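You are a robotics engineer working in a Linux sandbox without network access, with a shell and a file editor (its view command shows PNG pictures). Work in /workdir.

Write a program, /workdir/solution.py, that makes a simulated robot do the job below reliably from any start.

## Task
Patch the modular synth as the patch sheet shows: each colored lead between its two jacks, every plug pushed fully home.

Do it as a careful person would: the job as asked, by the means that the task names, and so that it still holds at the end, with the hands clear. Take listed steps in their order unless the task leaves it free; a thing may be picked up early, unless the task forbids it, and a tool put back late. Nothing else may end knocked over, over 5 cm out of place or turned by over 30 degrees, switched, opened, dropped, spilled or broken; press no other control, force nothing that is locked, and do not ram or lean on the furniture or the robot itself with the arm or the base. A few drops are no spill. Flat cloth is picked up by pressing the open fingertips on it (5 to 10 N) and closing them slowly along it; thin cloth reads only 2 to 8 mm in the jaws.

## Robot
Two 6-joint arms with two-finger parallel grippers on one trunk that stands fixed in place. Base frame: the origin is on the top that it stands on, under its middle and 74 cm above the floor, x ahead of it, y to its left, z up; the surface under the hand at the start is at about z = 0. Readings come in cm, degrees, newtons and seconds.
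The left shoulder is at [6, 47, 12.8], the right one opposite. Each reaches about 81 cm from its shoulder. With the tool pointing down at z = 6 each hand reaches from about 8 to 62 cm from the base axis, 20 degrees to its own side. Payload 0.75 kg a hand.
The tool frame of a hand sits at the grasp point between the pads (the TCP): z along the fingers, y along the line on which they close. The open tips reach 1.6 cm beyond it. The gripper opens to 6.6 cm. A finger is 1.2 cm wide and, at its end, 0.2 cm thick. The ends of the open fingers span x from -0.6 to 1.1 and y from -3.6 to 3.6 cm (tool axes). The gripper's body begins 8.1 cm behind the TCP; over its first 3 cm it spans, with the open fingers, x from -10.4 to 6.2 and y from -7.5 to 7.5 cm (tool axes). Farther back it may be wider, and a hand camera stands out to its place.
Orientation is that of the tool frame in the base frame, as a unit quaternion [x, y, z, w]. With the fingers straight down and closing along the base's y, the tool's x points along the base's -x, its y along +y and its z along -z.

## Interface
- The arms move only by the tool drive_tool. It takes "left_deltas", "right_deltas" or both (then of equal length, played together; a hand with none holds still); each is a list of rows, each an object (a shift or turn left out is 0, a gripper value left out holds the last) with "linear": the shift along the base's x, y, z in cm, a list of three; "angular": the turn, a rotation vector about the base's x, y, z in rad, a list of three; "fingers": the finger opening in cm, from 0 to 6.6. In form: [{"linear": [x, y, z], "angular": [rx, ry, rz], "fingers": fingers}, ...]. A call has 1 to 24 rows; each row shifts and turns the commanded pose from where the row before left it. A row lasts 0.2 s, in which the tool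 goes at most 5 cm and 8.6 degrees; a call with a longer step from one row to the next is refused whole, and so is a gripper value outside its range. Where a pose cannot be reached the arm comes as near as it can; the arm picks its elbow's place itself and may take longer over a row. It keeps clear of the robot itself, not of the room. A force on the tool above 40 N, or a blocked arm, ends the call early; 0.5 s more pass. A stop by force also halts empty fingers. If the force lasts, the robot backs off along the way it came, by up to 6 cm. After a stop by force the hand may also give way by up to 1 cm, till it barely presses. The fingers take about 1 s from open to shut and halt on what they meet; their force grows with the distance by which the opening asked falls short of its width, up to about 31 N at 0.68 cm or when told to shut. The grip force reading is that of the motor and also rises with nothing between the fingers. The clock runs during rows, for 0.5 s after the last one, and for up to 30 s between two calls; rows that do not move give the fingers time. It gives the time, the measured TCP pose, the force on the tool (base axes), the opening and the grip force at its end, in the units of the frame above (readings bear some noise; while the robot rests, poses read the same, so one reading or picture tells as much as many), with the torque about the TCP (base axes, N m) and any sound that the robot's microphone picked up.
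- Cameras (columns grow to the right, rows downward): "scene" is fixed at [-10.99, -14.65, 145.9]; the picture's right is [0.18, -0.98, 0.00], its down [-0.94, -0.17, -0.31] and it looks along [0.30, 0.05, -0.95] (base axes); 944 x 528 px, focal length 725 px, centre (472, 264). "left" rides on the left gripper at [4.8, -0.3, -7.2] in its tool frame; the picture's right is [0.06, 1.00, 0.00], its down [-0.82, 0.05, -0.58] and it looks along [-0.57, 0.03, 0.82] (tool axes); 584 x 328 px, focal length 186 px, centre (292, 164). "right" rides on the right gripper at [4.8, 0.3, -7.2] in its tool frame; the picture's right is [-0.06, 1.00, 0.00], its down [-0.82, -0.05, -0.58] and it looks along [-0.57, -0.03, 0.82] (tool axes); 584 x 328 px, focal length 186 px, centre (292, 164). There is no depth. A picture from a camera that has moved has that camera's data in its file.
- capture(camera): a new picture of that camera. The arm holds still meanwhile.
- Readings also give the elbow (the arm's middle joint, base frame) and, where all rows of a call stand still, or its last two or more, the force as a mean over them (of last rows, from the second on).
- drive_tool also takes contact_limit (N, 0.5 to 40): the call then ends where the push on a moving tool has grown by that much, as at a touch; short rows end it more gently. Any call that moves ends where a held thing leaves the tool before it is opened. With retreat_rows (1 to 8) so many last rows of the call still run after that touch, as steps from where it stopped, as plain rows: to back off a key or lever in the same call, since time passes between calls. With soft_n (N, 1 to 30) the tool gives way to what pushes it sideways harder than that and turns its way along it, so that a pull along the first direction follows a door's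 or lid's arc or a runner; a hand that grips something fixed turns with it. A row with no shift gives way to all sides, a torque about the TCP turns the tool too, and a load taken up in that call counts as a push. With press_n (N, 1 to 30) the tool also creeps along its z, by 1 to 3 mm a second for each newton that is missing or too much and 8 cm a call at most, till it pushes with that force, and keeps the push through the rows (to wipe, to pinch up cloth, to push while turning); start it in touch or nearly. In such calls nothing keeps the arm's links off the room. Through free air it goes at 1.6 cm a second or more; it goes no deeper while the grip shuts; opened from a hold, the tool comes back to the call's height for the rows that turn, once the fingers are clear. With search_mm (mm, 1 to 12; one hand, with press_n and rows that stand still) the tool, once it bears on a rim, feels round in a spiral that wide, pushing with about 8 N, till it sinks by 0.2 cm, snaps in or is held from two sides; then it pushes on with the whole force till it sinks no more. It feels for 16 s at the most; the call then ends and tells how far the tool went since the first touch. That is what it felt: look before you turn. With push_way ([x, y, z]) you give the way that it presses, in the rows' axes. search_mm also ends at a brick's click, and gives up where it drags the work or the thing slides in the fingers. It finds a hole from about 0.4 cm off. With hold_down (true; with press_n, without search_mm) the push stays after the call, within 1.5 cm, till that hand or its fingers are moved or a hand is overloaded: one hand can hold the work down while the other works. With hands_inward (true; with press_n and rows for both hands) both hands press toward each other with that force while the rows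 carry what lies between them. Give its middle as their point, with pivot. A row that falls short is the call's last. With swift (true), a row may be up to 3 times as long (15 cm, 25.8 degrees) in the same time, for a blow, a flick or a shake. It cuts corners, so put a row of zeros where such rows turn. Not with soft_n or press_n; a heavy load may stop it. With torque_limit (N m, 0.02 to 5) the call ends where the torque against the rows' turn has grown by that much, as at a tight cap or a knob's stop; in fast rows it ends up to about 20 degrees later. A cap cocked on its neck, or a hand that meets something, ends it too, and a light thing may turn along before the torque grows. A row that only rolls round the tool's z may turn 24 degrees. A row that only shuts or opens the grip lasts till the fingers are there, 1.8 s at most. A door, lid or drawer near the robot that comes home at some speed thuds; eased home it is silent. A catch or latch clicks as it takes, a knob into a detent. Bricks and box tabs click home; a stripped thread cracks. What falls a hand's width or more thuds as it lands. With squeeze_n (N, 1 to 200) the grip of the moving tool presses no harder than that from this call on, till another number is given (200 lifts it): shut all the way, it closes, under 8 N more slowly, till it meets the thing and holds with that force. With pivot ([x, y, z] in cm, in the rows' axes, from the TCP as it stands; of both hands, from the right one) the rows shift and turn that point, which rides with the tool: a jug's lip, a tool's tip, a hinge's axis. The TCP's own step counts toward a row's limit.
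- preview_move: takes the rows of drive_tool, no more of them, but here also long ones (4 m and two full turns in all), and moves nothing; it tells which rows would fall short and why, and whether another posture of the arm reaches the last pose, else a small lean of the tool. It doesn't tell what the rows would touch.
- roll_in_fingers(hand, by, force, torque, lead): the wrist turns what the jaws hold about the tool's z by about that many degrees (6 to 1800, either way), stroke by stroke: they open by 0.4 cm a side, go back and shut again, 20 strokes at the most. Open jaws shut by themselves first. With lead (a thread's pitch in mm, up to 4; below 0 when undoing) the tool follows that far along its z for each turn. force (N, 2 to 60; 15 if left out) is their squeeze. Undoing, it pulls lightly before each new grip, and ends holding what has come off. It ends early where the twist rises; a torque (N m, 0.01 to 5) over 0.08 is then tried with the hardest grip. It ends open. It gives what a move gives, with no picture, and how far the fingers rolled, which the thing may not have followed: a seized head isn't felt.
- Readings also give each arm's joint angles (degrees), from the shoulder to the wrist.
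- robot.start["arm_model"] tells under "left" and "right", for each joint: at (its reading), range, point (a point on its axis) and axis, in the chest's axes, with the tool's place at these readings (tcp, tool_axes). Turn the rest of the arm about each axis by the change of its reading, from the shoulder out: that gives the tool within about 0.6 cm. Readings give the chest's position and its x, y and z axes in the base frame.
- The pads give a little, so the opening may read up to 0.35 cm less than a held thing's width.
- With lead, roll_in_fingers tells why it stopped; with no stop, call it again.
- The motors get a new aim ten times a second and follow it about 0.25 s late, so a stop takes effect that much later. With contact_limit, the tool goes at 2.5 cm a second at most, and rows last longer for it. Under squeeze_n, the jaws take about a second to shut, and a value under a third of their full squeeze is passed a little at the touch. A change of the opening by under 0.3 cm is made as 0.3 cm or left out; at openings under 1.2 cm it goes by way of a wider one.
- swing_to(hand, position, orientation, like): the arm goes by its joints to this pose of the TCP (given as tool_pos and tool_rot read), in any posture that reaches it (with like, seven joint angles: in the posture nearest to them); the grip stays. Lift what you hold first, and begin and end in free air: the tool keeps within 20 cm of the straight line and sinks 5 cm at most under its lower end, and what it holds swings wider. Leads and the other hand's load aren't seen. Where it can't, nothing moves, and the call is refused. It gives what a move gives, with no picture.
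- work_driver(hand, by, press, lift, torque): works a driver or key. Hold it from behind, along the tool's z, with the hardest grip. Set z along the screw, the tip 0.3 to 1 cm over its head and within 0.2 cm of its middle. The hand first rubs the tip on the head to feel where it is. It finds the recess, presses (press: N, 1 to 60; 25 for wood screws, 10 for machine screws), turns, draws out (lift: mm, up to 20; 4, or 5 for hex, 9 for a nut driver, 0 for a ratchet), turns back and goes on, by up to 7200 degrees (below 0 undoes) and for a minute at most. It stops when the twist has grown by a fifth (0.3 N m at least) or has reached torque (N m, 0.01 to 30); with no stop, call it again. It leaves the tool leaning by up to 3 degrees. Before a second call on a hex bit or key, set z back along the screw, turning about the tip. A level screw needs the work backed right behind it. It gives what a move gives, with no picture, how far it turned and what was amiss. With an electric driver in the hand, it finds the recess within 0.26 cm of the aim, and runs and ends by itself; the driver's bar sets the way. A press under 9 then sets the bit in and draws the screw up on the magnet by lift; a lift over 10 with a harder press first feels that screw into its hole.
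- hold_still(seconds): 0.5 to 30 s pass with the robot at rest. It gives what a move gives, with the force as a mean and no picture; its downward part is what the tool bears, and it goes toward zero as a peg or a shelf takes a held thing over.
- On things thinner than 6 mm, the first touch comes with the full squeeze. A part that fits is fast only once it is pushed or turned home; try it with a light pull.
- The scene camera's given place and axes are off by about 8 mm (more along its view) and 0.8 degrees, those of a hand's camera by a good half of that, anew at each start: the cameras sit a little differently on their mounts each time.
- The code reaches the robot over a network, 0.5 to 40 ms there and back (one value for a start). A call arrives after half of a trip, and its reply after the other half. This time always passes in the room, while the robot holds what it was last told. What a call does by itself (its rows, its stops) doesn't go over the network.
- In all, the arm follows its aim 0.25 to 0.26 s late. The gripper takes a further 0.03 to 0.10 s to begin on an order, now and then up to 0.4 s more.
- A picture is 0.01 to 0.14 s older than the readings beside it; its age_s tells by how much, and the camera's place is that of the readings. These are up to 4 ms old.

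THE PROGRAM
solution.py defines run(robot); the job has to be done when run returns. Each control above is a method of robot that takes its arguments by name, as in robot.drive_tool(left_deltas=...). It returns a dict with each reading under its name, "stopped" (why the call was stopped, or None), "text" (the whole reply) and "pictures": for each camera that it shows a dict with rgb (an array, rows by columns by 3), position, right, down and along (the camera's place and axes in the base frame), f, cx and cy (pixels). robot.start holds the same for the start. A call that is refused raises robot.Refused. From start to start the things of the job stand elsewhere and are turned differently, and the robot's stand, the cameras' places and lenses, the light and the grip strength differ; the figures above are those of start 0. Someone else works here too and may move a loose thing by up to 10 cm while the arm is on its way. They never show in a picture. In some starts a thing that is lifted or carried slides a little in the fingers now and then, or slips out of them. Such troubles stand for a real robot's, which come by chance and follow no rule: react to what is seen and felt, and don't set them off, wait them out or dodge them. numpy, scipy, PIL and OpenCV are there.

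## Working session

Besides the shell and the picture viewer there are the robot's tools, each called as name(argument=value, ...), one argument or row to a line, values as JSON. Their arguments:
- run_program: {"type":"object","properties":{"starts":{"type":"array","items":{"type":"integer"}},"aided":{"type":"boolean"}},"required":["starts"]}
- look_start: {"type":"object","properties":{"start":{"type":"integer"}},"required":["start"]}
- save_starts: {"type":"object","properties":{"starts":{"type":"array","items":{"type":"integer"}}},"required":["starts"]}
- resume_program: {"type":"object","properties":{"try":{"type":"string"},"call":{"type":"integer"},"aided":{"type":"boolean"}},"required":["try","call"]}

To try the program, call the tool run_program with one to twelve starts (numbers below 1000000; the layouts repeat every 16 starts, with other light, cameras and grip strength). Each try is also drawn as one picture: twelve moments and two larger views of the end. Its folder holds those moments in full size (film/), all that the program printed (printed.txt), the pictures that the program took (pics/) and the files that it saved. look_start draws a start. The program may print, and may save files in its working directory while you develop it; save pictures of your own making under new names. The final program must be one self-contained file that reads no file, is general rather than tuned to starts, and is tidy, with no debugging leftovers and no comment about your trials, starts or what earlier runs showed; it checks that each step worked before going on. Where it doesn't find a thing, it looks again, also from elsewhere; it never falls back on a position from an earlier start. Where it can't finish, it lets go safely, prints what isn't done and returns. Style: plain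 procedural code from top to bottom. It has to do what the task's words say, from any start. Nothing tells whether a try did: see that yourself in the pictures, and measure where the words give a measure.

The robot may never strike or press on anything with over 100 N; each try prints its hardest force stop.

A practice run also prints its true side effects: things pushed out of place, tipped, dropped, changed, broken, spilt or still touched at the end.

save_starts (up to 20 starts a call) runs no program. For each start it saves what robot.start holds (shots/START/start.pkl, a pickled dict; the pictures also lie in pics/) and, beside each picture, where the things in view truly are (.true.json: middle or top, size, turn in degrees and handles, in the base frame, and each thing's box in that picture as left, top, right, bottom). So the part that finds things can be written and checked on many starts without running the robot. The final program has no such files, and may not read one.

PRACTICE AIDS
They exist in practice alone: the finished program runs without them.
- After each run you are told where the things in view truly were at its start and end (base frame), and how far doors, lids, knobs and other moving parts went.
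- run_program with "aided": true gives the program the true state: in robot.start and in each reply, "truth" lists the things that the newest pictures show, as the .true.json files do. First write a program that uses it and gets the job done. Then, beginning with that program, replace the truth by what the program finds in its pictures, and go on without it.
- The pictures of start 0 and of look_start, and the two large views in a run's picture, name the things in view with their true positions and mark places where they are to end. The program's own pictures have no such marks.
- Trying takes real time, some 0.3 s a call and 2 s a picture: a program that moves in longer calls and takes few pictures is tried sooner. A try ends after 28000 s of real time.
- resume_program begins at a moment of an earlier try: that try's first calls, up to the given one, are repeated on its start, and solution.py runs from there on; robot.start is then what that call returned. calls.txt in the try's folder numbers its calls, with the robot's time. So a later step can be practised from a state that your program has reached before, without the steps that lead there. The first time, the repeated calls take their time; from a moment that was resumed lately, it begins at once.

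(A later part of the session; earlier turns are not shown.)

```bash
cd /workdir && cat src/c_panel.py src/d_plugs.py
```

```text
def look(hand):
    """A picture from the hand, with the camera's calibrated pose in the base frame."""
    picture = S['robot'].capture(camera=hand)['pictures'][hand]
    view = {key: picture[key] for key in ('rgb', 'f', 'cx', 'cy')}
    view.update(hand=hand, read=read_joints(hand), width=opening(hand))
    view['pose'] = camera(hand, view['read'])
    return view


def project(view, points, pose=None):
    place, axes = pose or view['pose']
    local = (points - place) @ axes
    return local[..., :2] / np.maximum(local[..., 2:], 1e-3) * view['f'] + [view['cx'] - .5, view['cy'] - .5]


def ray(view, pixel):
    return view['pose'][1] @ unit([pixel[0] + .5 - view['cx'], pixel[1] + .5 - view['cy'], view['f']])


def sample(image, pixels):
    """Values of an image between its pixels; NaN outside it."""
    where = np.clip(pixels, -10, 5000).astype('f4')
    values = cv2.remap(image, where if where.ndim == 3 else where.reshape(1, -1, 2), None, cv2.INTER_LINEAR,
                       borderValue=(np.nan,) * 4)
    return values.reshape(pixels.shape[:-1] + image.shape[2:])


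def contrast(image, size):
    """The image's detail up to that size, with strong and weak contrast brought nearer to each other."""
    known = np.isfinite(image).astype('f4')
    fine, broad = [cv2.GaussianBlur(np.nan_to_num(image), (0, 0), s) / (cv2.GaussianBlur(known, (0, 0), s) + 1e-6)
                   for s in (size / 5, size)]
    return np.tanh((fine - broad) / .2) * known


def panel_drawing(eye, step, scale, yaw):
    """The panel from above as an eye at that place sees it, in logarithms of brightness."""
    rows, columns = 2 * int(12 / step), 2 * int(23 / step)
    image = np.full((2 * rows, 2 * columns), -.3, 'f4')
    size = 2 * scale / step

    def pixel(p):
        return np.round([columns - .5, rows - .5] - size * (np.array(p) @ rz(yaw)[:2, :2].T)[..., ::-1]).astype(int)

    boxes = [(-9.1, 9.1, -18.5, 18.5, -1.2), (-8.3, 6.3, -17.5, 17.5, 0)]
    for x0, x1, y0, y1, value in boxes + [(-8.3, 6.3, y, y, -1.) for y in (-10.5, -3.5, 3.5, 10.5)]:
        cv2.fillConvexPoly(image, pixel([(x0, y0), (x0, y1), (x1, y1), (x1, y0)]), value)
    for jack in JACKS.values():
        cv2.circle(image, tuple(pixel(jack)), int(RING_RADIUS * size), -.8, -1)
    for knob in KNOBS:
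        top = knob + (knob - eye[:2]) * 1.3 / max(eye[2] - 1.3, 1)
        cv2.line(image, tuple(pixel(knob)), tuple(pixel(top)), -1.2, int(2 * KNOB_RADIUS * size))
    return cv2.resize(image, (columns, rows), interpolation=cv2.INTER_AREA)


def match_panel(view, pose, reach, yaws, scales, step):
    """Camera poses in the panel frame under which the picture best matches the panel's drawing, best first."""
    place, axes = pose
    rows, columns = int((12 + reach) / step), int((23 + reach) / step)
    x, y = np.meshgrid((rows - .5 - np.arange(2 * rows)) * step, (columns - .5 - np.arange(2 * columns)) * step,
                       indexing='ij')
    ground = np.stack([x, y, 0 * x], -1)
    flat = sample(np.log(view['rgb'].astype('f4').mean(2) + 12), project(view, ground, pose))
    flat = contrast(flat, 1 / step) * np.clip(2.5 * place[2] / np.linalg.norm(ground - place, axis=2), 0, 1)
    found = []
    for yaw in yaws:
        for scale in scales:
            drawing = contrast(panel_drawing(place, step, scale, yaw), 1 / step)
            score = cv2.matchTemplate(flat.astype('f4'), drawing, cv2.TM_CCORR) / scale
            at = np.unravel_index(score.argmax(), score.shape)
            shift = np.r_[((np.array(score.shape) - 1) / 2 - at) * step, 0]
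            found.append((score[at], (rz(-yaw) @ (place - shift) / scale, rz(-yaw) @ axes)))
    return [pose for _, pose in sorted(found, key=lambda item: -item[0])]


def panel_marks(eye):
    """Points on the panel's edges and lines: place, way to the brighter side, and kind (a jack's number, or less)."""
    marks = []
    for number, jack in enumerate(JACKS.values()):
        marks += [(jack + RING_RADIUS * way, way, number) for way in (rz(a)[:2, 0] for a in np.arange(16) * 22.5)]
    for x in np.arange(-7.9, 6.1, .5):
        marks += [((x, y), (0, 1), -1) for y in (-10.5, -3.5, 3.5, 10.5)]
        marks += [((x, 17.46 * s), (0, -s), -2) for s in (-1, 1)]
    for y in np.arange(-17, 17.1, .5):
        marks.append(((-8.31, y), (1, 0), -2))
        sight = (6.3, y) + np.linspace(0, min(1, 1.5 / eye[2]), 8)[:, None, None] * (eye[:2] - (6.3, y))
        if np.linalg.norm(sight - KNOBS, axis=2).min() > KNOB_RADIUS + .3:
            marks.append(((6.31, y), (-1, 0), -2))
    for knob in KNOBS[np.linalg.norm(eye[:2] - KNOBS, axis=1) > .5 * eye[2]]:
        ways = [rz(bearing(eye[:2] - knob) + a)[:2, 0] for a in (-56, -28, 0, 28, 56)]
        marks += [(knob + KNOB_RADIUS * way, way, -2) for way in ways]
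    places, ways, kinds = zip(*marks)
    return np.c_[places, np.zeros(len(marks))], np.c_[ways, np.zeros(len(marks))], np.array(kinds)


def fit_marks(view, pose, marks, spread, spans):
    """Pulls a camera pose onto the edges seen near the marks.

    Gives the pose, its information matrix, the number of jacks that fit and the share of marks that fit.
    """
    grey = cv2.GaussianBlur(view['rgb'].astype('f4').mean(2), (0, 0), .6)
    places, ways, kinds = marks
    place, axes = pose
    prior = np.repeat([spread ** -2, (spread / 35) ** -2], 3)
    offsets = np.arange(-14, 14.1, .5)
    every = np.arange(len(places))
    for span in spans:
        pixels, along, across = [project(view, places + .01 * d, (place, axes))
                                 for d in (0, np.cross(UP, ways), ways)]
        normal = (along - pixels)[:, ::-1] * [1, -1]
        normal /= np.linalg.norm(normal, axis=1)[:, None] + 1e-9
        gain = ((across - pixels) * normal).sum(1) / .01
        normal, gain = normal * np.sign(gain)[:, None], np.abs(gain)
        profile = sample(grey, pixels[:, None] + offsets[:, None] * normal[:, None])
        before, middle, after, at = profile[:, :-6], profile[:, 3:-3], profile[:, 6:], offsets[3:-3]
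        level = np.fmax.reduce(profile[:, 18:-18], axis=1)[:, None] + 15
        strength = np.nan_to_num(np.where(kinds[:, None] == -1, 2 * (np.minimum(before, after) - middle),
                                          profile[:, 4:-2] - profile[:, 2:-4] + .3 * (after - before)) / level)
        peaks = (strength >= np.roll(strength, -1, 1)) & (strength > np.roll(strength, 1, 1))
        reach = np.clip(gain * span, 1.2, 11)[:, None]
        score = np.minimum(strength, .3) * peaks * (np.abs(at) <= reach) * np.exp(-.5 * (at / reach) ** 2)
        best = np.clip(score.argmax(1), 1, len(at) - 2)
        a, b, c = (strength[every, best + k] for k in (-1, 0, 1))
        seen = (np.isfinite(profile[:, 22:-22]).all(1) & (gain > 1.3) & (level[:, 0] > 50)
                & ((places - place) @ axes[:, 2] > 2))
        used = seen & (score[every, best] > .06)
        edges = (pixels + (at[best] + .25 * (a - c) / np.minimum(a - 2 * b + c, -1e-6))[:, None] * normal)[used]
        noise = .35 + .03 * gain[used]
        for _ in range(4):
            misses = [((project(view, places[used], (place + d[:3], turn(d[3:]) @ axes)) - edges)
                       * normal[used]).sum(1) for d in np.vstack([np.zeros(6), np.eye(6) * 1e-4])]
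            miss, slope = misses[0], (np.array(misses[1:]) - misses[0]) / 1e-4
            weight = .25 / (noise * (1 + (miss / (noise + .4 * gain[used] * (span - .2))) ** 2 / 2)) ** 2
            information = slope * weight @ slope.T
            gone = np.r_[place - pose[0], turn_of(axes @ pose[1].T)]
            step = np.linalg.solve(information + np.diag(prior), -slope @ (weight * miss) - prior * gone)
            place, axes = place + step[:3], turn(step[3:]) @ axes
    good = kinds[used][np.abs(miss) < 2 * noise]
    return (place, axes), information, np.sum(np.bincount(good[good >= 0]) >= 10), len(good) / max(seen.sum(), 1)


def learn(miss_of, noise):
    """Updates the estimate of the synth's place and the arms' errors by one measurement (a Kalman step)."""
    start, doubt = S['state'], S['doubt']
    state = start
    for _ in range(3):
        miss = miss_of(state)
        slope = np.transpose([(miss_of(state + d) - miss) / 1e-3 for d in np.eye(len(state)) * 1e-3])
        gain = doubt @ slope.T @ np.linalg.inv(slope @ doubt @ slope.T + noise)
        state = start - gain @ (miss + slope @ (start - state))
    S['state'], S['doubt'] = state, doubt - gain @ slope @ doubt


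def eye_over_panel(view, state=None):
    origin, axes = panel(state)
    place, tilt = camera(view['hand'], view['read'], state)
    return axes.T @ (place - origin), axes.T @ tilt


def track_panel(view, wide=False, note=True):
    """Finds the panel in a picture. Sets the picture's pose by it and, with note, learns from it."""
    expected = eye_over_panel(view)
    if expected[0][2] < 1.5:
        return False

    def guesses():
        if not wide:
            yield expected, .5, (.4, .3, .2, .2)
        search = (26, range(-40, 41, 4), (.94, 1.03), .3) if wide else (3, (-5, -2.5, 0, 2.5, 5), (.9, .95, 1, 1.05, 1.11), .2)
        for pose in match_panel(view, expected, *search)[:3]:
            yield pose, 2, (.9, .9, .7, .7, .5, .3, .2, .2)

    for guess, spread, spans in guesses():
        pose, information, jacks, share = fit_marks(view, guess, panel_marks(guess[0]), spread, spans)
        if share > .62 and jacks >= (6 if wide else 2):
            break
    else:
        return False

    def miss_of(state):
        place, axes = eye_over_panel(view, state)
        return np.r_[place - pose[0], turn_of(axes @ pose[1].T)]

    if wide and np.abs(miss_of(S['state'])[:2]).max() > 1.5:
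        S['doubt'][:3], S['doubt'][:, :3] = 0, 0
        S['doubt'][:3, :3] = np.diag([20., 20., 30.]) ** 2
    if note:
        learn(miss_of, np.linalg.inv(information + np.eye(6)) + np.diag(np.repeat([.12, .005], 3) ** 2))
    origin, axes = panel()
    view['pose'] = origin + axes @ pose[0], axes @ pose[1]
    return True


def learn_fingertips(hand, views):
    """Calibrates the camera's mount on the corners of the open fingers, which stay put from picture to picture."""
    grey = np.percentile([v['rgb'].mean(2) for v in views], 70, axis=0).astype('f4')
    view = views[0]
    for side in (-1, 1):
        corner = TIP_CORNER + [0, side * 3.38, 0]
        guess = project(view, corner, mount(hand))
        grid = guess + np.stack(np.meshgrid(*[np.arange(-32, 32, .25)] * 2), -1)
        patch = sample(grey, grid)
        dark = patch < (np.percentile(patch, 5) + np.percentile(patch, 70)) / 2
        _, labels, stats, _ = cv2.connectedComponentsWithStats(dark.astype('u1'))
        if len(stats) < 2:
            continue
        finger = grid[labels == 1 + stats[1:, 4].argmax()]
        seen = finger[np.argmax(finger @ [-.62 * side, -.78])]
        if np.abs(seen - guess).max() < 30:
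            learn(lambda state: project(view, corner, mount(hand, state)) - seen, np.eye(2) * .8 ** 2)


def facing(heading, lean):
    """The tool's axes with the fingers dipping by `lean` below the level and the camera underneath."""
    return rz(heading) @ ry(lean) @ frame([1, 0, 0], [0, 0, -1])


def aimed(hand, target, distance, axes, tilt=14):
    """The posture with these axes from which the camera sees the target that many degrees above its middle."""
    place, eye = mount(hand)
    sight = axes @ eye @ [0, -np.sin(np.radians(tilt)), np.cos(np.radians(tilt))]
    return inverse(hand, target - distance * sight - axes @ place, axes)


def calibrate(hand):
    """Views the panel from several sides; tells whether it was found often enough."""
    side, views, found = SIDE[hand], [], 0
    for y, distance, heading, lean, roll in ((4, 27, 0, 96, 0), (6, 22, 45, 75, 0), (9, 20, 10, 105, 20), (4, 21, 80, 92, 0),
                                             (7, 19, 15, 70, -22), (-3, 20, 30, 58, 15), (8, 17, 5, 55, 0),
                                             (2, 26, 50, 85, 0)):
        axes = facing(S['state'][2] - side * heading, lean) @ rz(side * roll)
        goal = aimed(hand, on_panel(-2, side * y), distance, axes)
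        if goal is not None and clearance(hand, goal, 6.6) > 2.5 and travel(hand, goal, 6.6):
            views.append(look(hand))
            found += (found > 0 and track_panel(views[-1])) or track_panel(views[-1], wide=True)
    if len(views) > 2:
        learn_fingertips(hand, views)
    return found >= 3


def begin(robot):
    start = robot.start
    S.update(robot=robot, reading=start, standing={}, held={}, seen={}, colour=None, sheet=None, mount={}, aim={}, white={},
             slack={hand: np.zeros(6) for hand in HANDS}, state=np.r_[31., np.zeros(26)],
             doubt=np.diag(np.r_[20, 20, 30, [.9, .9, .9, 1.8, 1.8, 2.5, .45, .45, .45, .45, .45, .45] * 2] ** 2))
    for hand in HANDS:
        picture = start['pictures'][hand]
        axes = Rotation.from_quat(start[hand + '_tool_rot']).as_matrix()
        eye = Rotation.from_matrix(np.c_[picture['right'], picture['down'], picture['along']]).as_matrix()
        S['mount'][hand] = axes.T @ np.subtract(picture['position'], start[hand + '_tool_pos']), axes.T @ eye
        rgb = picture['rgb'].reshape(-1, 3).astype('f4')
        grey = rgb[(rgb.min(1) > .55 * rgb.max(1)) & (rgb.min(1) > 45) & (rgb.max(1) < 245)]
        S['white'][hand] = np.median(grey / grey[:, 1:2], axis=0)
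        anchor(hand)


def tint(view, colour):
    """How much each pixel looks like that colour's plastic, from 0 to 1."""
    if colour not in view:
        rgb = cv2.GaussianBlur(view['rgb'].astype('f4') / S['white'][view['hand']], (0, 0), .7)
        hue, saturation, value = cv2.split(cv2.cvtColor(rgb, cv2.COLOR_RGB2HSV))
        middle, spread, least = COLOURS[colour]
        view[colour] = (np.clip((spread - np.abs(wrap(hue - middle))) / 4 + .5, 0, 1)
                        * np.clip((saturation - least) / .25 + .5, 0, 1) * np.clip(saturation * value / 5 - .8, 0, 1))
    return view[colour]


def plug_outline():
    """Groups of points on a plug's edges (along the pin, sideways, toward the eye), with normals and weights."""
    groups = []
    for side in (-1, 1):
        for back, front, r0, r1, weight in ((-3.1, -2, .7, .7, 1), (-1.9, -.8, .7, .7, 1), (-4.1, -3.5, .28, .42, .5),
                                            (.3, 1.3, .27, .27, .6), (1.5, 2.5, .27, .27, .8)):
            groups.append((np.linspace([back, side * r0, 0], [front, side * r1, 0], 4), [0, side, 0], weight))
        arc = np.radians(np.linspace(5, 50, 4) * side)
        for along, radius, weight in ((-BODY_END, .7, 1), (-COLLAR, .68, 1.2), (0, .66, .5)):
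            groups.append((np.c_[np.full(4, along), radius * np.sin(arc), radius * np.cos(arc)], [1, 0, 0], weight))
    groups.append((np.array([[PIN - .07, -.1, 0], [PIN, -.03, 0], [PIN, .03, 0], [PIN - .07, .1, 0]]), [1, 0, 0], 1.2))
    points, normals, weights = (np.array(column, float) for column in zip(*groups))
    return points, normals[:, None], weights / weights.sum()


def plug_patches():
    """Points on and around a plug, their part's number, and how much each part counts for or against its colour."""
    body = [(s, u, .4) for s in np.linspace(-2.95, -.85, 5) for u in (-.45, 0, .45)]
    tail = [(s, 0, 0) for s in (-3.6, -4, -4.5, -5)]
    beside = [(s, u, 0) for s in (-2.9, -2.2, -1.5, -.9) for u in (-1, 1)]
    neck = [(s, u, 0) for s in (-4.2, -4.8) for u in (-.65, .65)]
    front = [(-.25, u, .5) for u in (-.4, 0, .4)] + [(s, 0, 0) for s in (.4, 1.2, 2)]
    parts = body, tail, beside, neck, front
    member = np.repeat(np.eye(5), [len(part) for part in parts], axis=0)
    return np.vstack(parts), member / member.sum(0), np.array([.72, .28, -.48, -.2, -.42])


OUTLINE, PATCHES = plug_outline(), plug_patches()


def plug_axes(view, roots, ways):
    toward = view['pose'][0] - roots
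    toward -= ways * np.sum(toward * ways, axis=1, keepdims=True)
    toward /= np.linalg.norm(toward, axis=1, keepdims=True) + 1e-9
    return np.stack([ways, np.cross(toward, ways), toward], 1)


def plug_parts(view, colour, roots, ways):
    """For each of many plug poses, how much of the colour shows on each of its parts."""
    shown = sample(tint(view, colour), project(view, roots[:, None] + PATCHES[0] @ plug_axes(view, roots, ways)))
    return np.nan_to_num(shown, nan=.25) @ PATCHES[1]


def plug_quality(view, colour, plug, strict=False):
    """How clearly a picture shows the plug in that pose, from 0 to 1; with strict, also its outline and cord."""
    body, tail, beside, neck, front = plug_parts(view, colour, plug[0][None], plug[1][None])[0]
    return min(body, 1.1 - front, *((tail + .4, 1.1 - beside, 1.3 - neck) if strict else (1.6 - beside,)))


def plug_score(view, colour, roots, ways, pixels):
    """How well colours and edges (compared that many pixels to either side) agree with each of many plug poses."""
    if 'shades' not in view:
        view['shades'] = cv2.GaussianBlur(view['rgb'].astype('f4'), (0, 0), .7)
    points, normals, weights = OUTLINE
    axes = plug_axes(view, roots, ways)
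    step = (pixels / view['f'] * np.linalg.norm(view['pose'][0] - roots, axis=1))[:, None, None, None] * normals
    inner, outer = [sample(view['shades'], project(view, roots[:, None] + p.reshape(len(roots), -1, 3) @ axes))
                    .reshape(len(roots), -1, 4, 3).mean(2) for p in (points - step, points + step)]
    edges = np.nan_to_num(np.linalg.norm(inner - outer, axis=2) / (np.linalg.norm(inner + outer, axis=2) + 40))
    return .6 * plug_parts(view, colour, roots, ways) @ PATCHES[2] + edges / (edges + .12) @ weights


def climb(score_of, spread, rounds):
    """The best-scoring numbers near zero, by drawing from a cloud that closes in on the best ones."""
    chance = np.random.default_rng(1)
    mean, shape = np.zeros(len(spread)), np.diag(spread) ** 2
    for k in range(rounds):
        tries = chance.multivariate_normal(mean, shape, 300 if k else 1200)
        tries[0] = mean
        best = tries[np.argsort(-score_of(tries, k))[:30]]
        shape = .25 * shape + .75 * (best - mean).T @ (best - mean) / len(best) + 1e-8 * np.eye(len(mean))
        mean = best.mean(0)
    return mean


def fit_plug(views, colour, plug, spread, penalty, rounds=16):
    """The plug's pose that suits the pictures best, and how clearly the last one shows it.

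    The search starts within `spread` of the given pose: across the line of sight, along it, and in direction.
    """
    sight = frame(middle_of(plug) - views[-1]['pose'][0], np.array([.36, .48, .8]))
    turns = frame(plug[1], np.array([.8, .36, .48]))[:, :2]

    def poses(tries):
        ways = plug[1] + tries[..., 3:] @ turns.T
        ways /= np.linalg.norm(ways, axis=-1, keepdims=True)
        return middle_of(plug) + tries[..., :3] @ sight.T + GRIP_AT * ways, ways

    def score_of(tries, k):
        return sum(plug_score(v, colour, *poses(tries), max(3 - k / 3, 1.)) for v in views) - penalty(*poses(tries))

    found = poses(climb(score_of, np.repeat(spread, (2, 1, 2)), rounds))
    return found, plug_quality(views[-1], colour, found)


def over_floor(roots, ways):
    """How high each plug's lowest point is over the table or the panel."""
    origin, axes = panel()
    floor = PANEL_Z * np.all(np.abs((roots - 1.5 * ways - origin) @ axes)[..., :2] < [9.2, 18.5], axis=-1)
    rise, belly = ways[..., 2], .7 * np.sqrt(1.0001 - ways[..., 2] ** 2)
    return roots[..., 2] - floor + np.min([PIN * rise - .1, -belly, -BODY_END * rise - belly], axis=0)


def unrest(roots, ways):
    """A penalty for poses in which a plug does not rest on anything, or does not lie flat."""
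    gap = over_floor(roots, ways)
    return np.minimum(.1 * gap ** 2, .06) + .1 * np.clip(-gap - .6, 0, 20) + np.minimum(ways[:, 2] ** 2, .03)


def unhidden(view, pixels):
    """Which of these pixels lie in the picture and clear of the hand's own fingers."""
    (x0, y0), (x1, y1) = project(view, TIP_CORNER + np.outer([-.5, .5], [0, view['width'], 0]), mount(view['hand']))
    x, y = pixels[..., 0], pixels[..., 1]
    outward = np.maximum(x0 - x, x - x1)
    below = y - np.where(x < view['cx'], y0, y1)
    return ((below < np.minimum(.28 * outward, 34) - 2) | (outward < .15 * np.maximum(below, 0) - 2)) & (
        (x > 0) & (x < 2 * view['cx'] - 1) & (y > 0) & (y < 2 * view['cy'] - 1))


def believable(view, plug):
    """Whether a plug could be seen there: on the table, side on, unhidden, and not a spot printed on the sheet."""
    eye, middle = view['pose'][0], middle_of(plug)
    sight = unit(middle - eye)
    if S['sheet'] is not None:
        origin, axes = S['sheet']
        start, way = (eye - origin) @ axes, sight @ axes
        hit = start - way * start[2] / min(way[2], -1e-3)
        if 0 < hit[0] < 31 and abs(hit[1]) < 21 and np.linalg.norm(hit - start) < 1.35 * np.linalg.norm(middle - eye):
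            return False
    return (0 < middle[0] < 66 and abs(middle[1]) < 68 and -1.5 < over_floor(*plug) < 5.5 and abs(sight @ plug[1]) < .87
            and sight[2] < -.1 and 7 < np.linalg.norm(middle - eye) < 52
            and room_distance(middle[None])[0] > -.3
            and unhidden(view, project(view, plug[0] - np.outer([.2, 3.4], plug[1]))).all())


def spot_plugs(view, colour):
    """The loose plugs of that colour in a picture, the clearest first."""
    thickness = cv2.distanceTransform((tint(view, colour) > .5).astype('u1'), cv2.DIST_L2, 5)
    thickness = cv2.GaussianBlur(thickness, (0, 0), 1)
    rows, columns = np.nonzero((thickness >= cv2.dilate(thickness, np.ones((7, 7)))) & (thickness > 1.8))
    chance, eye, seeds = np.random.default_rng(0), view['pose'][0], []
    for k in np.argsort(-thickness[rows, columns])[:60]:
        sight = ray(view, (columns[k], rows[k]))
        ranges = .7 * view['f'] / thickness[rows[k], columns[k]] / (sight @ view['pose'][1][:, 2])
        ranges *= np.exp(chance.normal(0, .2, 1500))
        ways = chance.normal(0, 1, (1500, 3))
        if sight[2] < -.2:
            ranges[:600], ways[:600, 2] = (.7 - eye[2]) / sight[2], 0
        ways /= np.linalg.norm(ways, axis=1, keepdims=True)
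        roots = eye + ranges[:, None] * sight + chance.uniform(1.1, 2.7, (1500, 1)) * ways
        scores = plug_parts(view, colour, roots, ways) @ PATCHES[2] - unrest(roots, ways) - (np.abs(ways @ sight) > .85)
        seed = roots[scores.argmax()], ways[scores.argmax()]
        if scores.max() > .5 and 0 < seed[0][0] < 70 and abs(seed[0][1]) < 72 and seed[0][2] < 18 and sight[2] < -.05:
            seeds.append((scores.max(), seed))
    found = []
    for _, plug in sorted(seeds, key=lambda seed: -seed[0])[:8]:
        if all(np.linalg.norm(np.cross(middle_of(p) - eye, unit(middle_of(plug) - eye))) > 1.3 for _, p in found):
            plug = fit_plug([view], colour, plug, (.15, .05 * np.linalg.norm(plug[0] - eye), .15), unrest, 12)[0]
            quality = plug_quality(view, colour, plug, strict=True)
            if quality > .72 and believable(view, plug):
                found.append((quality, plug))
    return [plug for _, plug in sorted(found, key=lambda item: -item[0])]
```

```bash
cd /workdir && cat src/e_sheet.py src/f_grip.py src/g_patch.py src/x4.py src/z_dev.py mk.sh sh.sh t18.py
```

```text
def sheet_points(places, marks):
    """Where marks on the card's face (up its slope, to the left) lie for each place of its foot (x, y, yaw)."""
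    c, s = np.cos(np.radians(places[:, 2:])), np.sin(np.radians(places[:, 2:]))
    back, left = marks[:, 0] * np.sin(SHEET_LEAN), marks[:, 1]
    return np.stack([places[:, :1] + c * back - s * left, places[:, 1:2] + s * back + c * left,
                     marks[:, 0] * np.cos(SHEET_LEAN) + 0 * c], -1)


def read_sheet(views):
    """Finds the sheet and reads which two jacks each colour joins; None unless the reading is unambiguous."""
    dots = np.vstack([list(JACKS.values()), KNOBS]) * SHEET_SCALE + [SHEET_MIDDLE, 0]
    marks = np.vstack([dots, dots + [1.2, .7], dots - [1.3, .3], dots + [0, 1.4], dots - [0, 1.4]])
    inks = [np.log(cv2.GaussianBlur((v['rgb'] / S['white'][v['hand']]).min(2), (0, 0), 1) + 15).astype('f4')
            for v in views]

    def score_of(places):
        score = 0
        for view, ink in zip(views, inks):
            pixels = project(view, sheet_points(places, marks))
            values = np.where(unhidden(view, pixels), sample(ink, pixels), np.nan).reshape(len(places), 5, -1)
            score = score + np.nan_to_num(np.tanh(values[:, 1:] - values[:, :1])).mean((1, 2))
        return score

    seeds = []
    for yaw in range(-21, 22, 3):
        grid = np.stack(np.meshgrid(np.arange(40, 59, .7), np.arange(-24, 24, .6), [yaw]), -1).reshape(-1, 3)
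        scores = score_of(grid)
        seeds.append((scores.max(), tuple(grid[scores.argmax()])))
    places = np.array([seed + climb(lambda tries, k: score_of(seed + tries), (.5, .4, 2), 6)
                       for _, seed in sorted(seeds)[-3:]])
    place = places[score_of(places).argmax()]
    dev('sheet', place, score_of(places) / len(views))
    ring = np.array([rz(a)[:2, 0] for a in range(0, 360, 45)]) * .5
    spots = sheet_points(place[None], (dots[:len(JACKS), None] + ring).reshape(-1, 2)).reshape(len(JACKS), -1, 3)
    shown = [unhidden(view, project(view, spots)) for view in views]
    patch = {}
    for colour in COLOURS:
        cover = sum(np.nan_to_num(sample(tint(v, colour), project(v, spots))) * s for v, s in zip(views, shown)).sum(1)
        cover = cover / np.maximum(np.sum(shown, axis=(0, 2)), 4)
        patch[colour] = sorted((jack for jack, share in zip(JACKS, cover) if share > .55), key=lambda j: -JACKS[j][1])
    if any(len(pair) != 2 for pair in patch.values()):
        return None
    S['sheet'] = np.r_[place[:2], 0], rz(place[2]) @ ry(np.degrees(SHEET_LEAN) - 90)
    return patch


def view_sheet(hand, heading, aside):
    for distance in (33, 29, 25):
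        target = np.array([55, S['state'][1] / 2 + aside, 15])
        goal = aimed(hand, target, distance, facing(-SIDE[hand] * heading, 28), 25)
        if goal is not None and clearance(hand, goal, 6.6) > 2.5 and travel(hand, goal, 6.6):
            return [look(hand)]
    return []


def lean_of(held):
    return np.degrees(np.arcsin(held[1][2]))


def holding(hand):
    """Whether the hand still has its plug."""
    if not .9 < opening(hand) < 1.6:
        S['held'].pop(hand, None)
    return hand in S['held']


def gaze(hand, target, distance=30, heading=0):
    """A picture of that place from above, or None where the arm cannot get one."""
    for aside, lean in ((0, 100), (0, 85), (30, 90), (0, 70), (60, 90), (30, 70), (-30, 90), (90, 90), (30, 55), (0, 55)):
        goal = aimed(hand, target, distance, facing(heading - SIDE[hand] * aside, lean), 25)
        if goal is not None and clearance(hand, goal, 6.6) > 3 and travel(hand, goal, 6.6, height=18):
            return look(hand)
    return None


def grip_pose(plug, lean, side):
    """The tool's pose on a plug, coming from that side; the wrist leans over the cord, so the camera sees the pin."""
    side = unit(side - plug[1] * (side @ plug[1]))
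    s, c = np.sin(np.radians(lean)), np.cos(np.radians(lean))
    axes = frame(s * plug[1] - c * side, c * plug[1] + s * side)
    point = middle_of(plug) - axes @ PAD
    lowest = min((point + axes @ [x, 0, 1.6])[2] for x in (-.6, .7))
    return point - (lowest + .05) * (lowest < .35) * UP, axes


def backed(plug, lean, side, distance):
    """The pose from which the hand moves in on that grip."""
    point, axes = grip_pose(plug, lean, side)
    return point + distance * unit(side + .5 * UP), axes


def plan_grip(hand, plug):
    """The best grip that this arm can take without touching anything: its cost, lean and side; or None."""
    if plug[1][2] < -.6:
        sides = [(abs(wrap(a - 100 * SIDE[hand])) * .08, rz(a)[:, 0]) for a in range(0, 360, 10)]
    else:
        sides = [(abs(a) * .6, turn(plug[1] * np.radians(a)) @ UP) for a in (0, -15, 15, -30, 30)]
    options = [(cost + 35 - lean + 30 * (lean < 26), lean, side)
               for cost, side in sides for lean in (35, 31, 27, 15, 0, -15)]
    for cost, lean, side in sorted(options, key=lambda option: option[0]):
        postures = [inverse(hand, *backed(plug, lean, side, d)) for d in (0, 6)]
        if all(q is not None for q in postures) and np.abs(postures[0] - postures[1]).max() < 60:
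            if min(clearance(hand, q, 3.2, low=True) for q in postures) > .5:
                return cost, lean, side
    return None


def crowding(view, plug):
    """The share of the strips beside a plug, where the fingers come down, that other leads take up."""
    across = unit(np.cross(plug[1], view['pose'][0] - plug[0]))
    points = np.array([plug[0] - s * plug[1] + u * across for s in np.arange(1, 3.3, .3)
                       for u in (-1.9, -1.6, -1.3, -1.05, 1.05, 1.3, 1.6, 1.9)])
    return sum(np.nan_to_num(sample(tint(view, colour), project(view, points))).mean() for colour in COLOURS)


def search(colour):
    """Looks over the table, first where that colour was last seen; yields a hand and a plug that it can grip."""
    stations = [(hand, np.array([x, SIDE[hand] * y, 0.])) for hand in HANDS
                for x, y in ((38, 38), (24, 38), (50, 36), (13, 26), (27, 10), (42, 10), (15, 6), (32, 56))]
    last = S['seen'].get(colour)
    if last is None:
        stations.sort(key=lambda station: (abs(station[1][1]) != 38, station[0] in S['surveyed']))
    else:
        stations.sort(key=lambda station: np.linalg.norm((station[1] - last) * [1, .6, 0]))
        stations.insert(0, (stations[0][0], last * [1, 1, 0]))
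    for viewer, target in stations:
        park(OTHER[viewer])
        view = gaze(viewer, target)
        if view is None:
            continue
        for other in COLOURS:
            if other not in S['seen']:
                S['seen'].update({other: plug[0] for plug in spot_plugs(view, other)[:1]})
        options = []
        for plug in spot_plugs(view, colour):
            S['seen'][colour] = plug[0]
            for hand in HANDS:
                plan = plan_grip(hand, plug)
                if plan is not None:
                    options.append((plan[0] + 60 * crowding(view, plug) + 8 * (hand != viewer) + .1 * plug[0][0], hand, plug))
        dev('search', colour, viewer, target, [(c, h, p[0]) for c, h, p in options])
        for _, hand, plug in sorted(options, key=lambda option: option[0])[:2]:
            yield hand, plug


def check_grip(hand, views, spread=(.25, .3, .08)):
    """Measures how the plug sits in the fingers; tells whether it is there."""
    if not holding(hand):
        return False
    before = S['held'][hand]

    def strain(roots, ways):
        moved = roots - GRIP_AT * ways - middle_of(before)
        return (np.minimum(.5 * np.sum(moved ** 2, axis=1), .06) + .5 * np.sum((ways - before[1]) ** 2, axis=1)
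                + .5 * (roots - GRIP_AT * ways)[:, 1] ** 2)

    views = [dict(view, pose=mount(hand)) for view in views]
    held, quality = fit_plug(views, S['colour'], before, spread, strain)
    if quality < .8:
        held, quality = fit_plug(views[-1:], S['colour'], before, (.7, .6, .25), strain)
    dev('   in hand', hand, middle_of(held), lean_of(held), held[1][1], quality, opening(hand))
    if quality > .6:
        S['held'][hand] = held
    return quality > .6


def pick(hand, plug):
    """Moves in on a plug, measuring it again on the way, and grips it; tells whether the hand has it."""
    for attempt in range(3):
        plan = plan_grip(hand, plug)
        dev('pick', hand, plug, plan)
        if plan is None or not travel(hand, inverse(hand, *backed(plug, *plan[1:], 6)), 3.2, height=14 * (attempt == 0)):
            return False
        views = [look(hand)]
        found, quality = fit_plug(views, S['colour'], plug, (.4, .7, .1), unrest)
        dev('   far', found, quality)
        if quality < .75:
            near = sorted(spot_plugs(views[0], S['colour']), key=lambda p: np.linalg.norm(p[0] - plug[0]))
            if not near:
                return False
            found = near[0]
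        moved, plug = np.linalg.norm(found[0] - plug[0]) + 6 * np.linalg.norm(found[1] - plug[1]), found
        if moved > 2.5 and attempt < 2:
            continue
        close = backed(plug, *plan[1:], 1.8)
        if not slide(hand, *close, 8):
            return False
        settle(hand, *close, .15)
        views.append(look(hand))
        found, quality = fit_plug(views, S['colour'], plug, (.2, .3, .06), unrest)
        dev('   near', found, quality)
        if quality > .75 and np.linalg.norm(middle_of(found) - middle_of(plug)) < 1.2:
            point, axes = grip_pose(found, *plan[1:])
            q = inverse(hand, point, axes, 2.5)
            if q is not None and clearance(hand, q, low=True) > .2 and slide(hand, point, axes, 4):
                grip(hand, 0)
                S['held'][hand] = in_tool(tool(hand), found)
                dev('   gripped', opening(hand))
                slide(hand, tool(hand)[0] + 4 * UP, speed=8)
                if check_grip(hand, [look(hand)]):
                    return True
                slide(hand, point + .5 * UP, axes, 6)
                let_go(hand)
        slide(hand, *backed(plug, *plan[1:], 6), 8)
    return False


def let_go(hand):
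    S['held'].pop(hand, None)
    grip(hand, 2.6)
    anchor(hand)


def dangle(hand):
    """Lifts the lead by its plug and stands the other plug on its tip in the lane before the synth."""
    side, yaw = SIDE[hand], S['state'][2]
    axes = facing(yaw - side * 85, 65)
    for y in (20, 24, 28, 32, 36):
        spot = on_panel(-16, side * y, 40 - PANEL_Z)
        goal = inverse(hand, spot, axes)
        if goal is not None and goal[2] > 28 and clearance(hand, goal) > 2:
            break
    else:
        return None
    park(OTHER[hand])
    if not (travel(hand, goal, speed=14, height=27) and holding(hand)):
        return None
    return on_panel(-16, side * (y - 6), 3 - PANEL_Z)


def hand_over(hand):
    """Gets the lead's other plug into the other hand; tells whether that worked."""
    other, foot = OTHER[hand], dangle(hand)
    dev('dangle', hand, foot)
    snap()
    if foot is None:
        return False
    for heading, distance in ((75, 22), (60, 22), (45, 24)):
        goal = aimed(other, foot + 2 * UP, distance, facing(S['state'][2] + SIDE[hand] * heading, 50), 22)
        if goal is None or clearance(other, goal, 6.6) < 1 or not travel(other, goal, 6.6, height=20):
            continue
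        for _ in range(6):
            plugs = [p for p in spot_plugs(look(other), S['colour']) if np.linalg.norm(p[0] - foot) < 16]
            if not plugs or not holding(hand):
                break
            plug = min(plugs, key=lambda p: np.linalg.norm(p[0] - foot))
            gap = over_floor(*plug)
            dev('   hanging', plug, gap, tool(hand)[0])
            if gap > .8:
                slide(hand, tool(hand)[0] - (gap + .5) * UP, speed=3)
            elif plug[1][2] > -.92:
                slide(hand, tool(hand)[0] + min(7 * (1 + plug[1][2]) + .6, 3) * UP, speed=3)
            elif pick(other, plug):
                return True
            else:
                break
    return False


def upright_pose(held, root, heading, tilt=0):
    """The tool's pose that stands the held plug with its pin's root at that point, its cord tilted ahead."""
    axes = rz(heading) @ ry(tilt) @ frame(-UP, [1, 0, 0]) @ frame(held[1], UP).T
    return root - axes @ held[0], axes


def push_pose(jack, height, heading):
    """The tool's pose with the fingers' lowest corners on the jack's axis, that high over the panel."""
    axes = facing(heading, 35)
    return jack_point(jack) + height * UP + .12 * rz(heading)[:, 0] - axes @ TIP_CORNER, axes


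def hover_pose(hand, jack, heading, tilt=0):
    return upright_pose(S['held'][hand], jack_point(jack) + 8 * UP - 3 * rz(heading)[:, 0], heading, tilt)


def plan_heading(hand, jack):
    """The best way for the tool to face at a jack; None where this arm has no way."""
    best, away = None, inverse(OTHER[hand], *parking(OTHER[hand]))
    held = S['held'].pop(hand, None)
    for angle in np.arange(-80, 81, 5):
        heading = S['state'][2] + angle
        poses = [push_pose(jack, BODY_END, heading)]
        poses += [upright_pose(held, jack_point(jack) + z * UP, heading) for z in (1., 8)] if held else []
        postures = [inverse(hand, *pose) for pose in poses]
        if any(q is None for q in postures):
            continue
        gap = min(clearance(hand, q, 2.6, skip=jack, partner=away) for q in postures)
        cost = (abs(angle + 15 * SIDE[hand]) * .3 + 15 * max(1.4 - gap, 0)
                + max(28 - postures[0][4], 0) + max(60 - postures[0][2], 0) * .5)
        if gap > .1 and (best is None or cost < best[0]):
            best = cost, heading, gap
    S['held'].update({hand: held} if held else {})
    dev('heading', hand, jack, best)


def bring(hand, jack, heading):
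    """Takes both plugs over the panel: this hand's to its jack, the other one aside, with the cord hanging ahead."""
    other = OTHER[hand]
    slide(hand, tool(hand)[0] + max(17 - tool(hand)[0][2], 0) * UP)
    for aside, angle in ((17, 30), (20, 40), (23, 50), (15, 55)):
        spot = on_panel(-3, JACKS[jack][1] + SIDE[other] * aside, 12)
        waiting = upright_pose(S['held'][other], spot, S['state'][2] - SIDE[other] * angle, 35)
        goals = {hand: inverse(hand, *hover_pose(hand, jack, heading, 25)), other: inverse(other, *waiting)}
        if together(goals):
            return True
    return False


def bear_down(hand, base, axes, at, forces, floor):
    """Pushes a point of the tool down toward `base`, step by step harder, till it is lower than floor over it."""
    def offset():
        point, now = tool(hand)
        return point + now @ at - base

    for force in forces:
        target = base + (offset()[2] - .45) * UP
        q = inverse(hand, target - axes @ at, axes, 2.5)
        if q is None:
            break
        points, turns, _ = chain(hand, q)
        torque = np.sum(np.cross(target - points, -force * UP) * turns, axis=1) / 100
        stopped = drive({hand: [forward(hand, q - errors(hand)[:6] + GIVE * torque + PLAY * np.sign(torque))] * 2})
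        dev('   bear', force, offset(), S['reading'][hand + '_wrist_force'], opening(hand))
        if stopped or np.hypot(*offset()[:2]) > .8 or offset()[2] < floor:
            break
    return offset()[2]


def height_in(view, jack, colour, guess):
    """How high the root of the pin stands over its jack in that picture, or None if no plug shows there."""
    def stray(roots, ways):
        entry = roots + ways * (roots[:, 2:] - PANEL_Z) - jack_point(jack)
        return .5 * np.sum(entry[:, :2] ** 2, axis=1) + 2 * np.sum(ways[:, :2] ** 2, axis=1)

    track_panel(view, note=False)
    plug, quality = fit_plug([view], colour, (jack_point(jack) + guess * UP, -UP), (.5, .2, .05), stray, 12)
    dev('   stands', jack, plug[0] - jack_point(jack), plug[1], quality)
    return plug[0][2] - PANEL_Z if quality > .6 else None


def insert(hand, jack, heading):
    """Stands the held plug in a jack and lets go of it; gives the height of its pin's root, or None."""
    if not travel(hand, inverse(hand, *hover_pose(hand, jack, heading)), speed=10, height=15):
        return None
    views = [look(hand)]
    if not check_grip(hand, views) or not track_panel(views[0]):
        dev('   no panel')
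        return None
    for shift in ((0, 0), (.3, 0), (-.3, 0), (0, .25), (0, -.25), (.6, 0), (-.6, 0)):
        for height in (2., .6):
            base = jack_point(jack) + rz(heading)[:, :2] @ shift
            point, axes = upright_pose(S['held'][hand], base + (PIN + height) * UP, heading)
            q = inverse(hand, point, axes, 2.5)
            if q is None or clearance(hand, q, skip=jack) < 0 or not slide(hand, point, axes, 6):
                return None
            views = views[-1:] + [look(hand)]
            track_panel(views[-1])
            if height > 1 and not check_grip(hand, views):
                return None
        base, tip = jack_point(jack) + rz(heading)[:, :2] @ shift, tip_of(S['held'][hand])
        miss = settle(hand, base + .5 * UP - axes @ tip, axes, .08, tip)
        dev('   over', shift, miss)
        look(hand)
        slide(hand, base - .6 * UP - axes @ tip, axes, 2)
        depth = -bear_down(hand, base, axes, tip, (1, 2, 3, 5, 7), -1.5)
        height = height_in(look(hand), jack, S['colour'], PIN - depth)
        if height is not None and height < PIN - .6:
            let_go(hand)
            S['standing'][jack] = S['colour']
            return height
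        slide(hand, base + 1.5 * UP - axes @ tip, axes, 4)
        views = []
    return None


def push_home(hand, jack, heading, height):
    """Closes the fingers round the cord and pushes on the plug's shoulder; tells whether it is seen to be home."""
    colour, ahead = S['standing'][jack], rz(heading)[:, 0]
    point, axes = push_pose(jack, height + BODY_END + .6, heading)
    if not slide(hand, point, axes, 4):
        return False
    settle(hand, point, axes, .1, TIP_CORNER)
    if height_in(look(hand), jack, colour, height) is not None:
        grip(hand, .5)
        level = bear_down(hand, jack_point(jack) + .12 * ahead, axes, TIP_CORNER, (1, 4, 9, 13, 17, 21, 25, 29, 33), BODY_END + .25)
        point, axes = push_pose(jack, max(level, BODY_END) + .8, heading)
        slide(hand, point, axes, 4)
        let_go(hand)
    slide(hand, point - 4 * ahead + 1.2 * UP, speed=6)
    height = height_in(look(hand), jack, colour, .3)
    slide(hand, tool(hand)[0] - 4 * ahead + 4 * UP)
    return height is not None and height < .3


def plug_in(hand, jack):
    heading = plan_heading(hand, jack)
    if heading is None:
        return False
    if OTHER[hand] in S['held'] and not bring(hand, jack, heading):
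        return False
    snap()
    height = insert(hand, jack, heading)
    if height is None:
        return False
    dev('home', jack, push_home(hand, jack, heading, height))
    snap()
    park(hand)
    return True


def patch_lead(colour, pair):
    S['colour'] = colour
    for hand, plug in search(colour):
        if pick(hand, plug):
            break
    else:
        return False
    if not hand_over(hand):
        return False
    checkpoint('both held')
    snap()
    return plug_in(OTHER[hand], pair[HANDS.index(OTHER[hand])]) and plug_in(hand, pair[HANDS.index(hand)])

def run(robot):
    begin(robot)
    if not S.get('resumed'):
        S['surveyed']=set()
        views=[]
        for hand in HANDS:
            park(OTHER[hand])
            dev('calibrated',calibrate(hand))
            views+=view_sheet(hand,30,0)
        S['patch']=read_sheet(views); dev(S['patch'])
    for colour in ('blue','yellow','red','orange','green'):
        if colour in S['standing'].values(): continue
        checkpoint(colour)
        if not patch_lead(colour,S['patch'][colour]): break
    snap()


import pickle, glob, os, time
LOG=[]; CALLS=[0]
def fmt(a):
    if isinstance(a,np.ndarray): return np.array2string(a,precision=2,suppress_small=True,max_line_width=300)
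    if isinstance(a,(float,np.floating)): return '%.2f'%a
    if isinstance(a,(tuple,list)): return '('+' '.join(fmt(b) for b in a)+')'
    return str(a)
def dev(*a):
    with open('dev.txt','a') as f: f.write('[%d %.0fs] '%(CALLS[0],S['reading']['time'])+' '.join(fmt(b) for b in a)+'\n')
def snap(): S['robot'].capture(camera='scene')
class Spy:
    def __init__(s,r): s.r=r; s.start=r.start; s.Refused=r.Refused
    def __getattr__(s,n):
        def call(**k):
            r=getattr(s.r,n)(**k); CALLS[0]+=1
            if n=='capture': LOG.append(dict(call=CALLS[0],cam=k['camera'],truth=r.get('truth'),state=S['state'].copy(),reading={a:b for a,b in S['reading'].items() if a not in('pictures','truth')},held=dict(S['held']),white=S['white'],colour=S['colour'],sheet=S['sheet'],standing=dict(S['standing']),mount=S['mount'],pic={a:b for a,b in r['pictures'][k['camera']].items() if a!='rgb'}))
            else:
                extra=[l for l in r['text'].split('\n') if l.strip() and not l.startswith(('left','right','chest','time','truth','stops so far'))]
                if extra: dev('   >>',str(extra)[:400])
            return r
        return call
def checkpoint(tag):
    dev('== checkpoint',tag)
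    os.makedirs('ck',exist_ok=True)
    pickle.dump({k:v for k,v in S.items() if k!='robot' and k!='reading'}|{'key':key_of(S['reading']),'calls':CALLS[0]},open('ck/%04d.pkl'%CALLS[0],'wb'))
    pickle.dump(LOG,open('log.pkl','wb'))
def key_of(r): return np.r_[r['left_tool_pos'],r['right_tool_pos'],r['time']/20]
_begin=begin
def begin(robot):
    robot=Spy(robot)
    if robot.start.get('time',1)==0: return _begin(robot)
    now=robot.start if 'left_tool_pos' in robot.start else robot.r.hold_still(seconds=0.5)
    cks=[pickle.load(open(f,'rb')) for f in sorted(glob.glob('/workdir/runs/*/ck/*.pkl'))[-600:]]
    ck=min(cks[::-1],key=lambda c:np.abs(c['key']-key_of(now)).max())
    S.update(ck); S.update(robot=robot,reading=now,resumed=True); CALLS[0]=ck['calls']+(now is not robot.start)
    dev('resumed',np.abs(ck['key']-key_of(now)).max())
_run=run
def run(robot):
    try: _run(robot)
    finally: pickle.dump(LOG,open('log.pkl','wb'))
cd /workdir; cat $(for f in "$@"; do ls src/$f*.py; done) src/z_dev.py > solution.py; python3 -c "import ast;ast.parse(open('solution.py').read())"
# usage: sh sh.sh run kind(first letters: scene|t) from to [cols scale]
python3 - "$@" <<'P'
import sys,glob,os,pickle
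sys.path.insert(0,'/workdir')
from mont import mont
run,kind,a,b=sys.argv[1:5]
d=glob.glob(f'/workdir/runs/{run}*')[0]
L=pickle.load(open(d+'/log.pkl','rb'))
files=[f for f in sorted(glob.glob(d+'/pics/*.png'),key=lambda f:int(os.path.basename(f).split('_')[0])) if '/000_' not in f][-len(L):]
sel=[(f,'%d %s'%(e['call'],e['cam'])) for e,f in zip(L,files) if int(a)<=e['call']<=int(b) and (e['cam']=='scene')==(kind=='scene')]
import cv2
ims=[cv2.imread(f) for f,_ in sel]
ims=[(255*(i/255.)**.75).astype('u1') for i in ims]
if kind=='scene': ims=[i[40:500,170:790] for i in ims]
mont(ims,'/workdir/v/%s.png'%('s' if kind=='scene' else 'm'),int(sys.argv[5]) if len(sys.argv)>5 else 3,float(sys.argv[6]) if len(sys.argv)>6 else 1.,[l for _,l in sel])
P
from dev.rp import *
for v in views(sys.argv[1]):
    if int(sys.argv[2])<=v['call']<=int(sys.argv[3]): print(v['call'],v['hand'],[(x[1].round(1).tolist(),x[3]) for x in truths(v) if x[0]==S['colour']])
```

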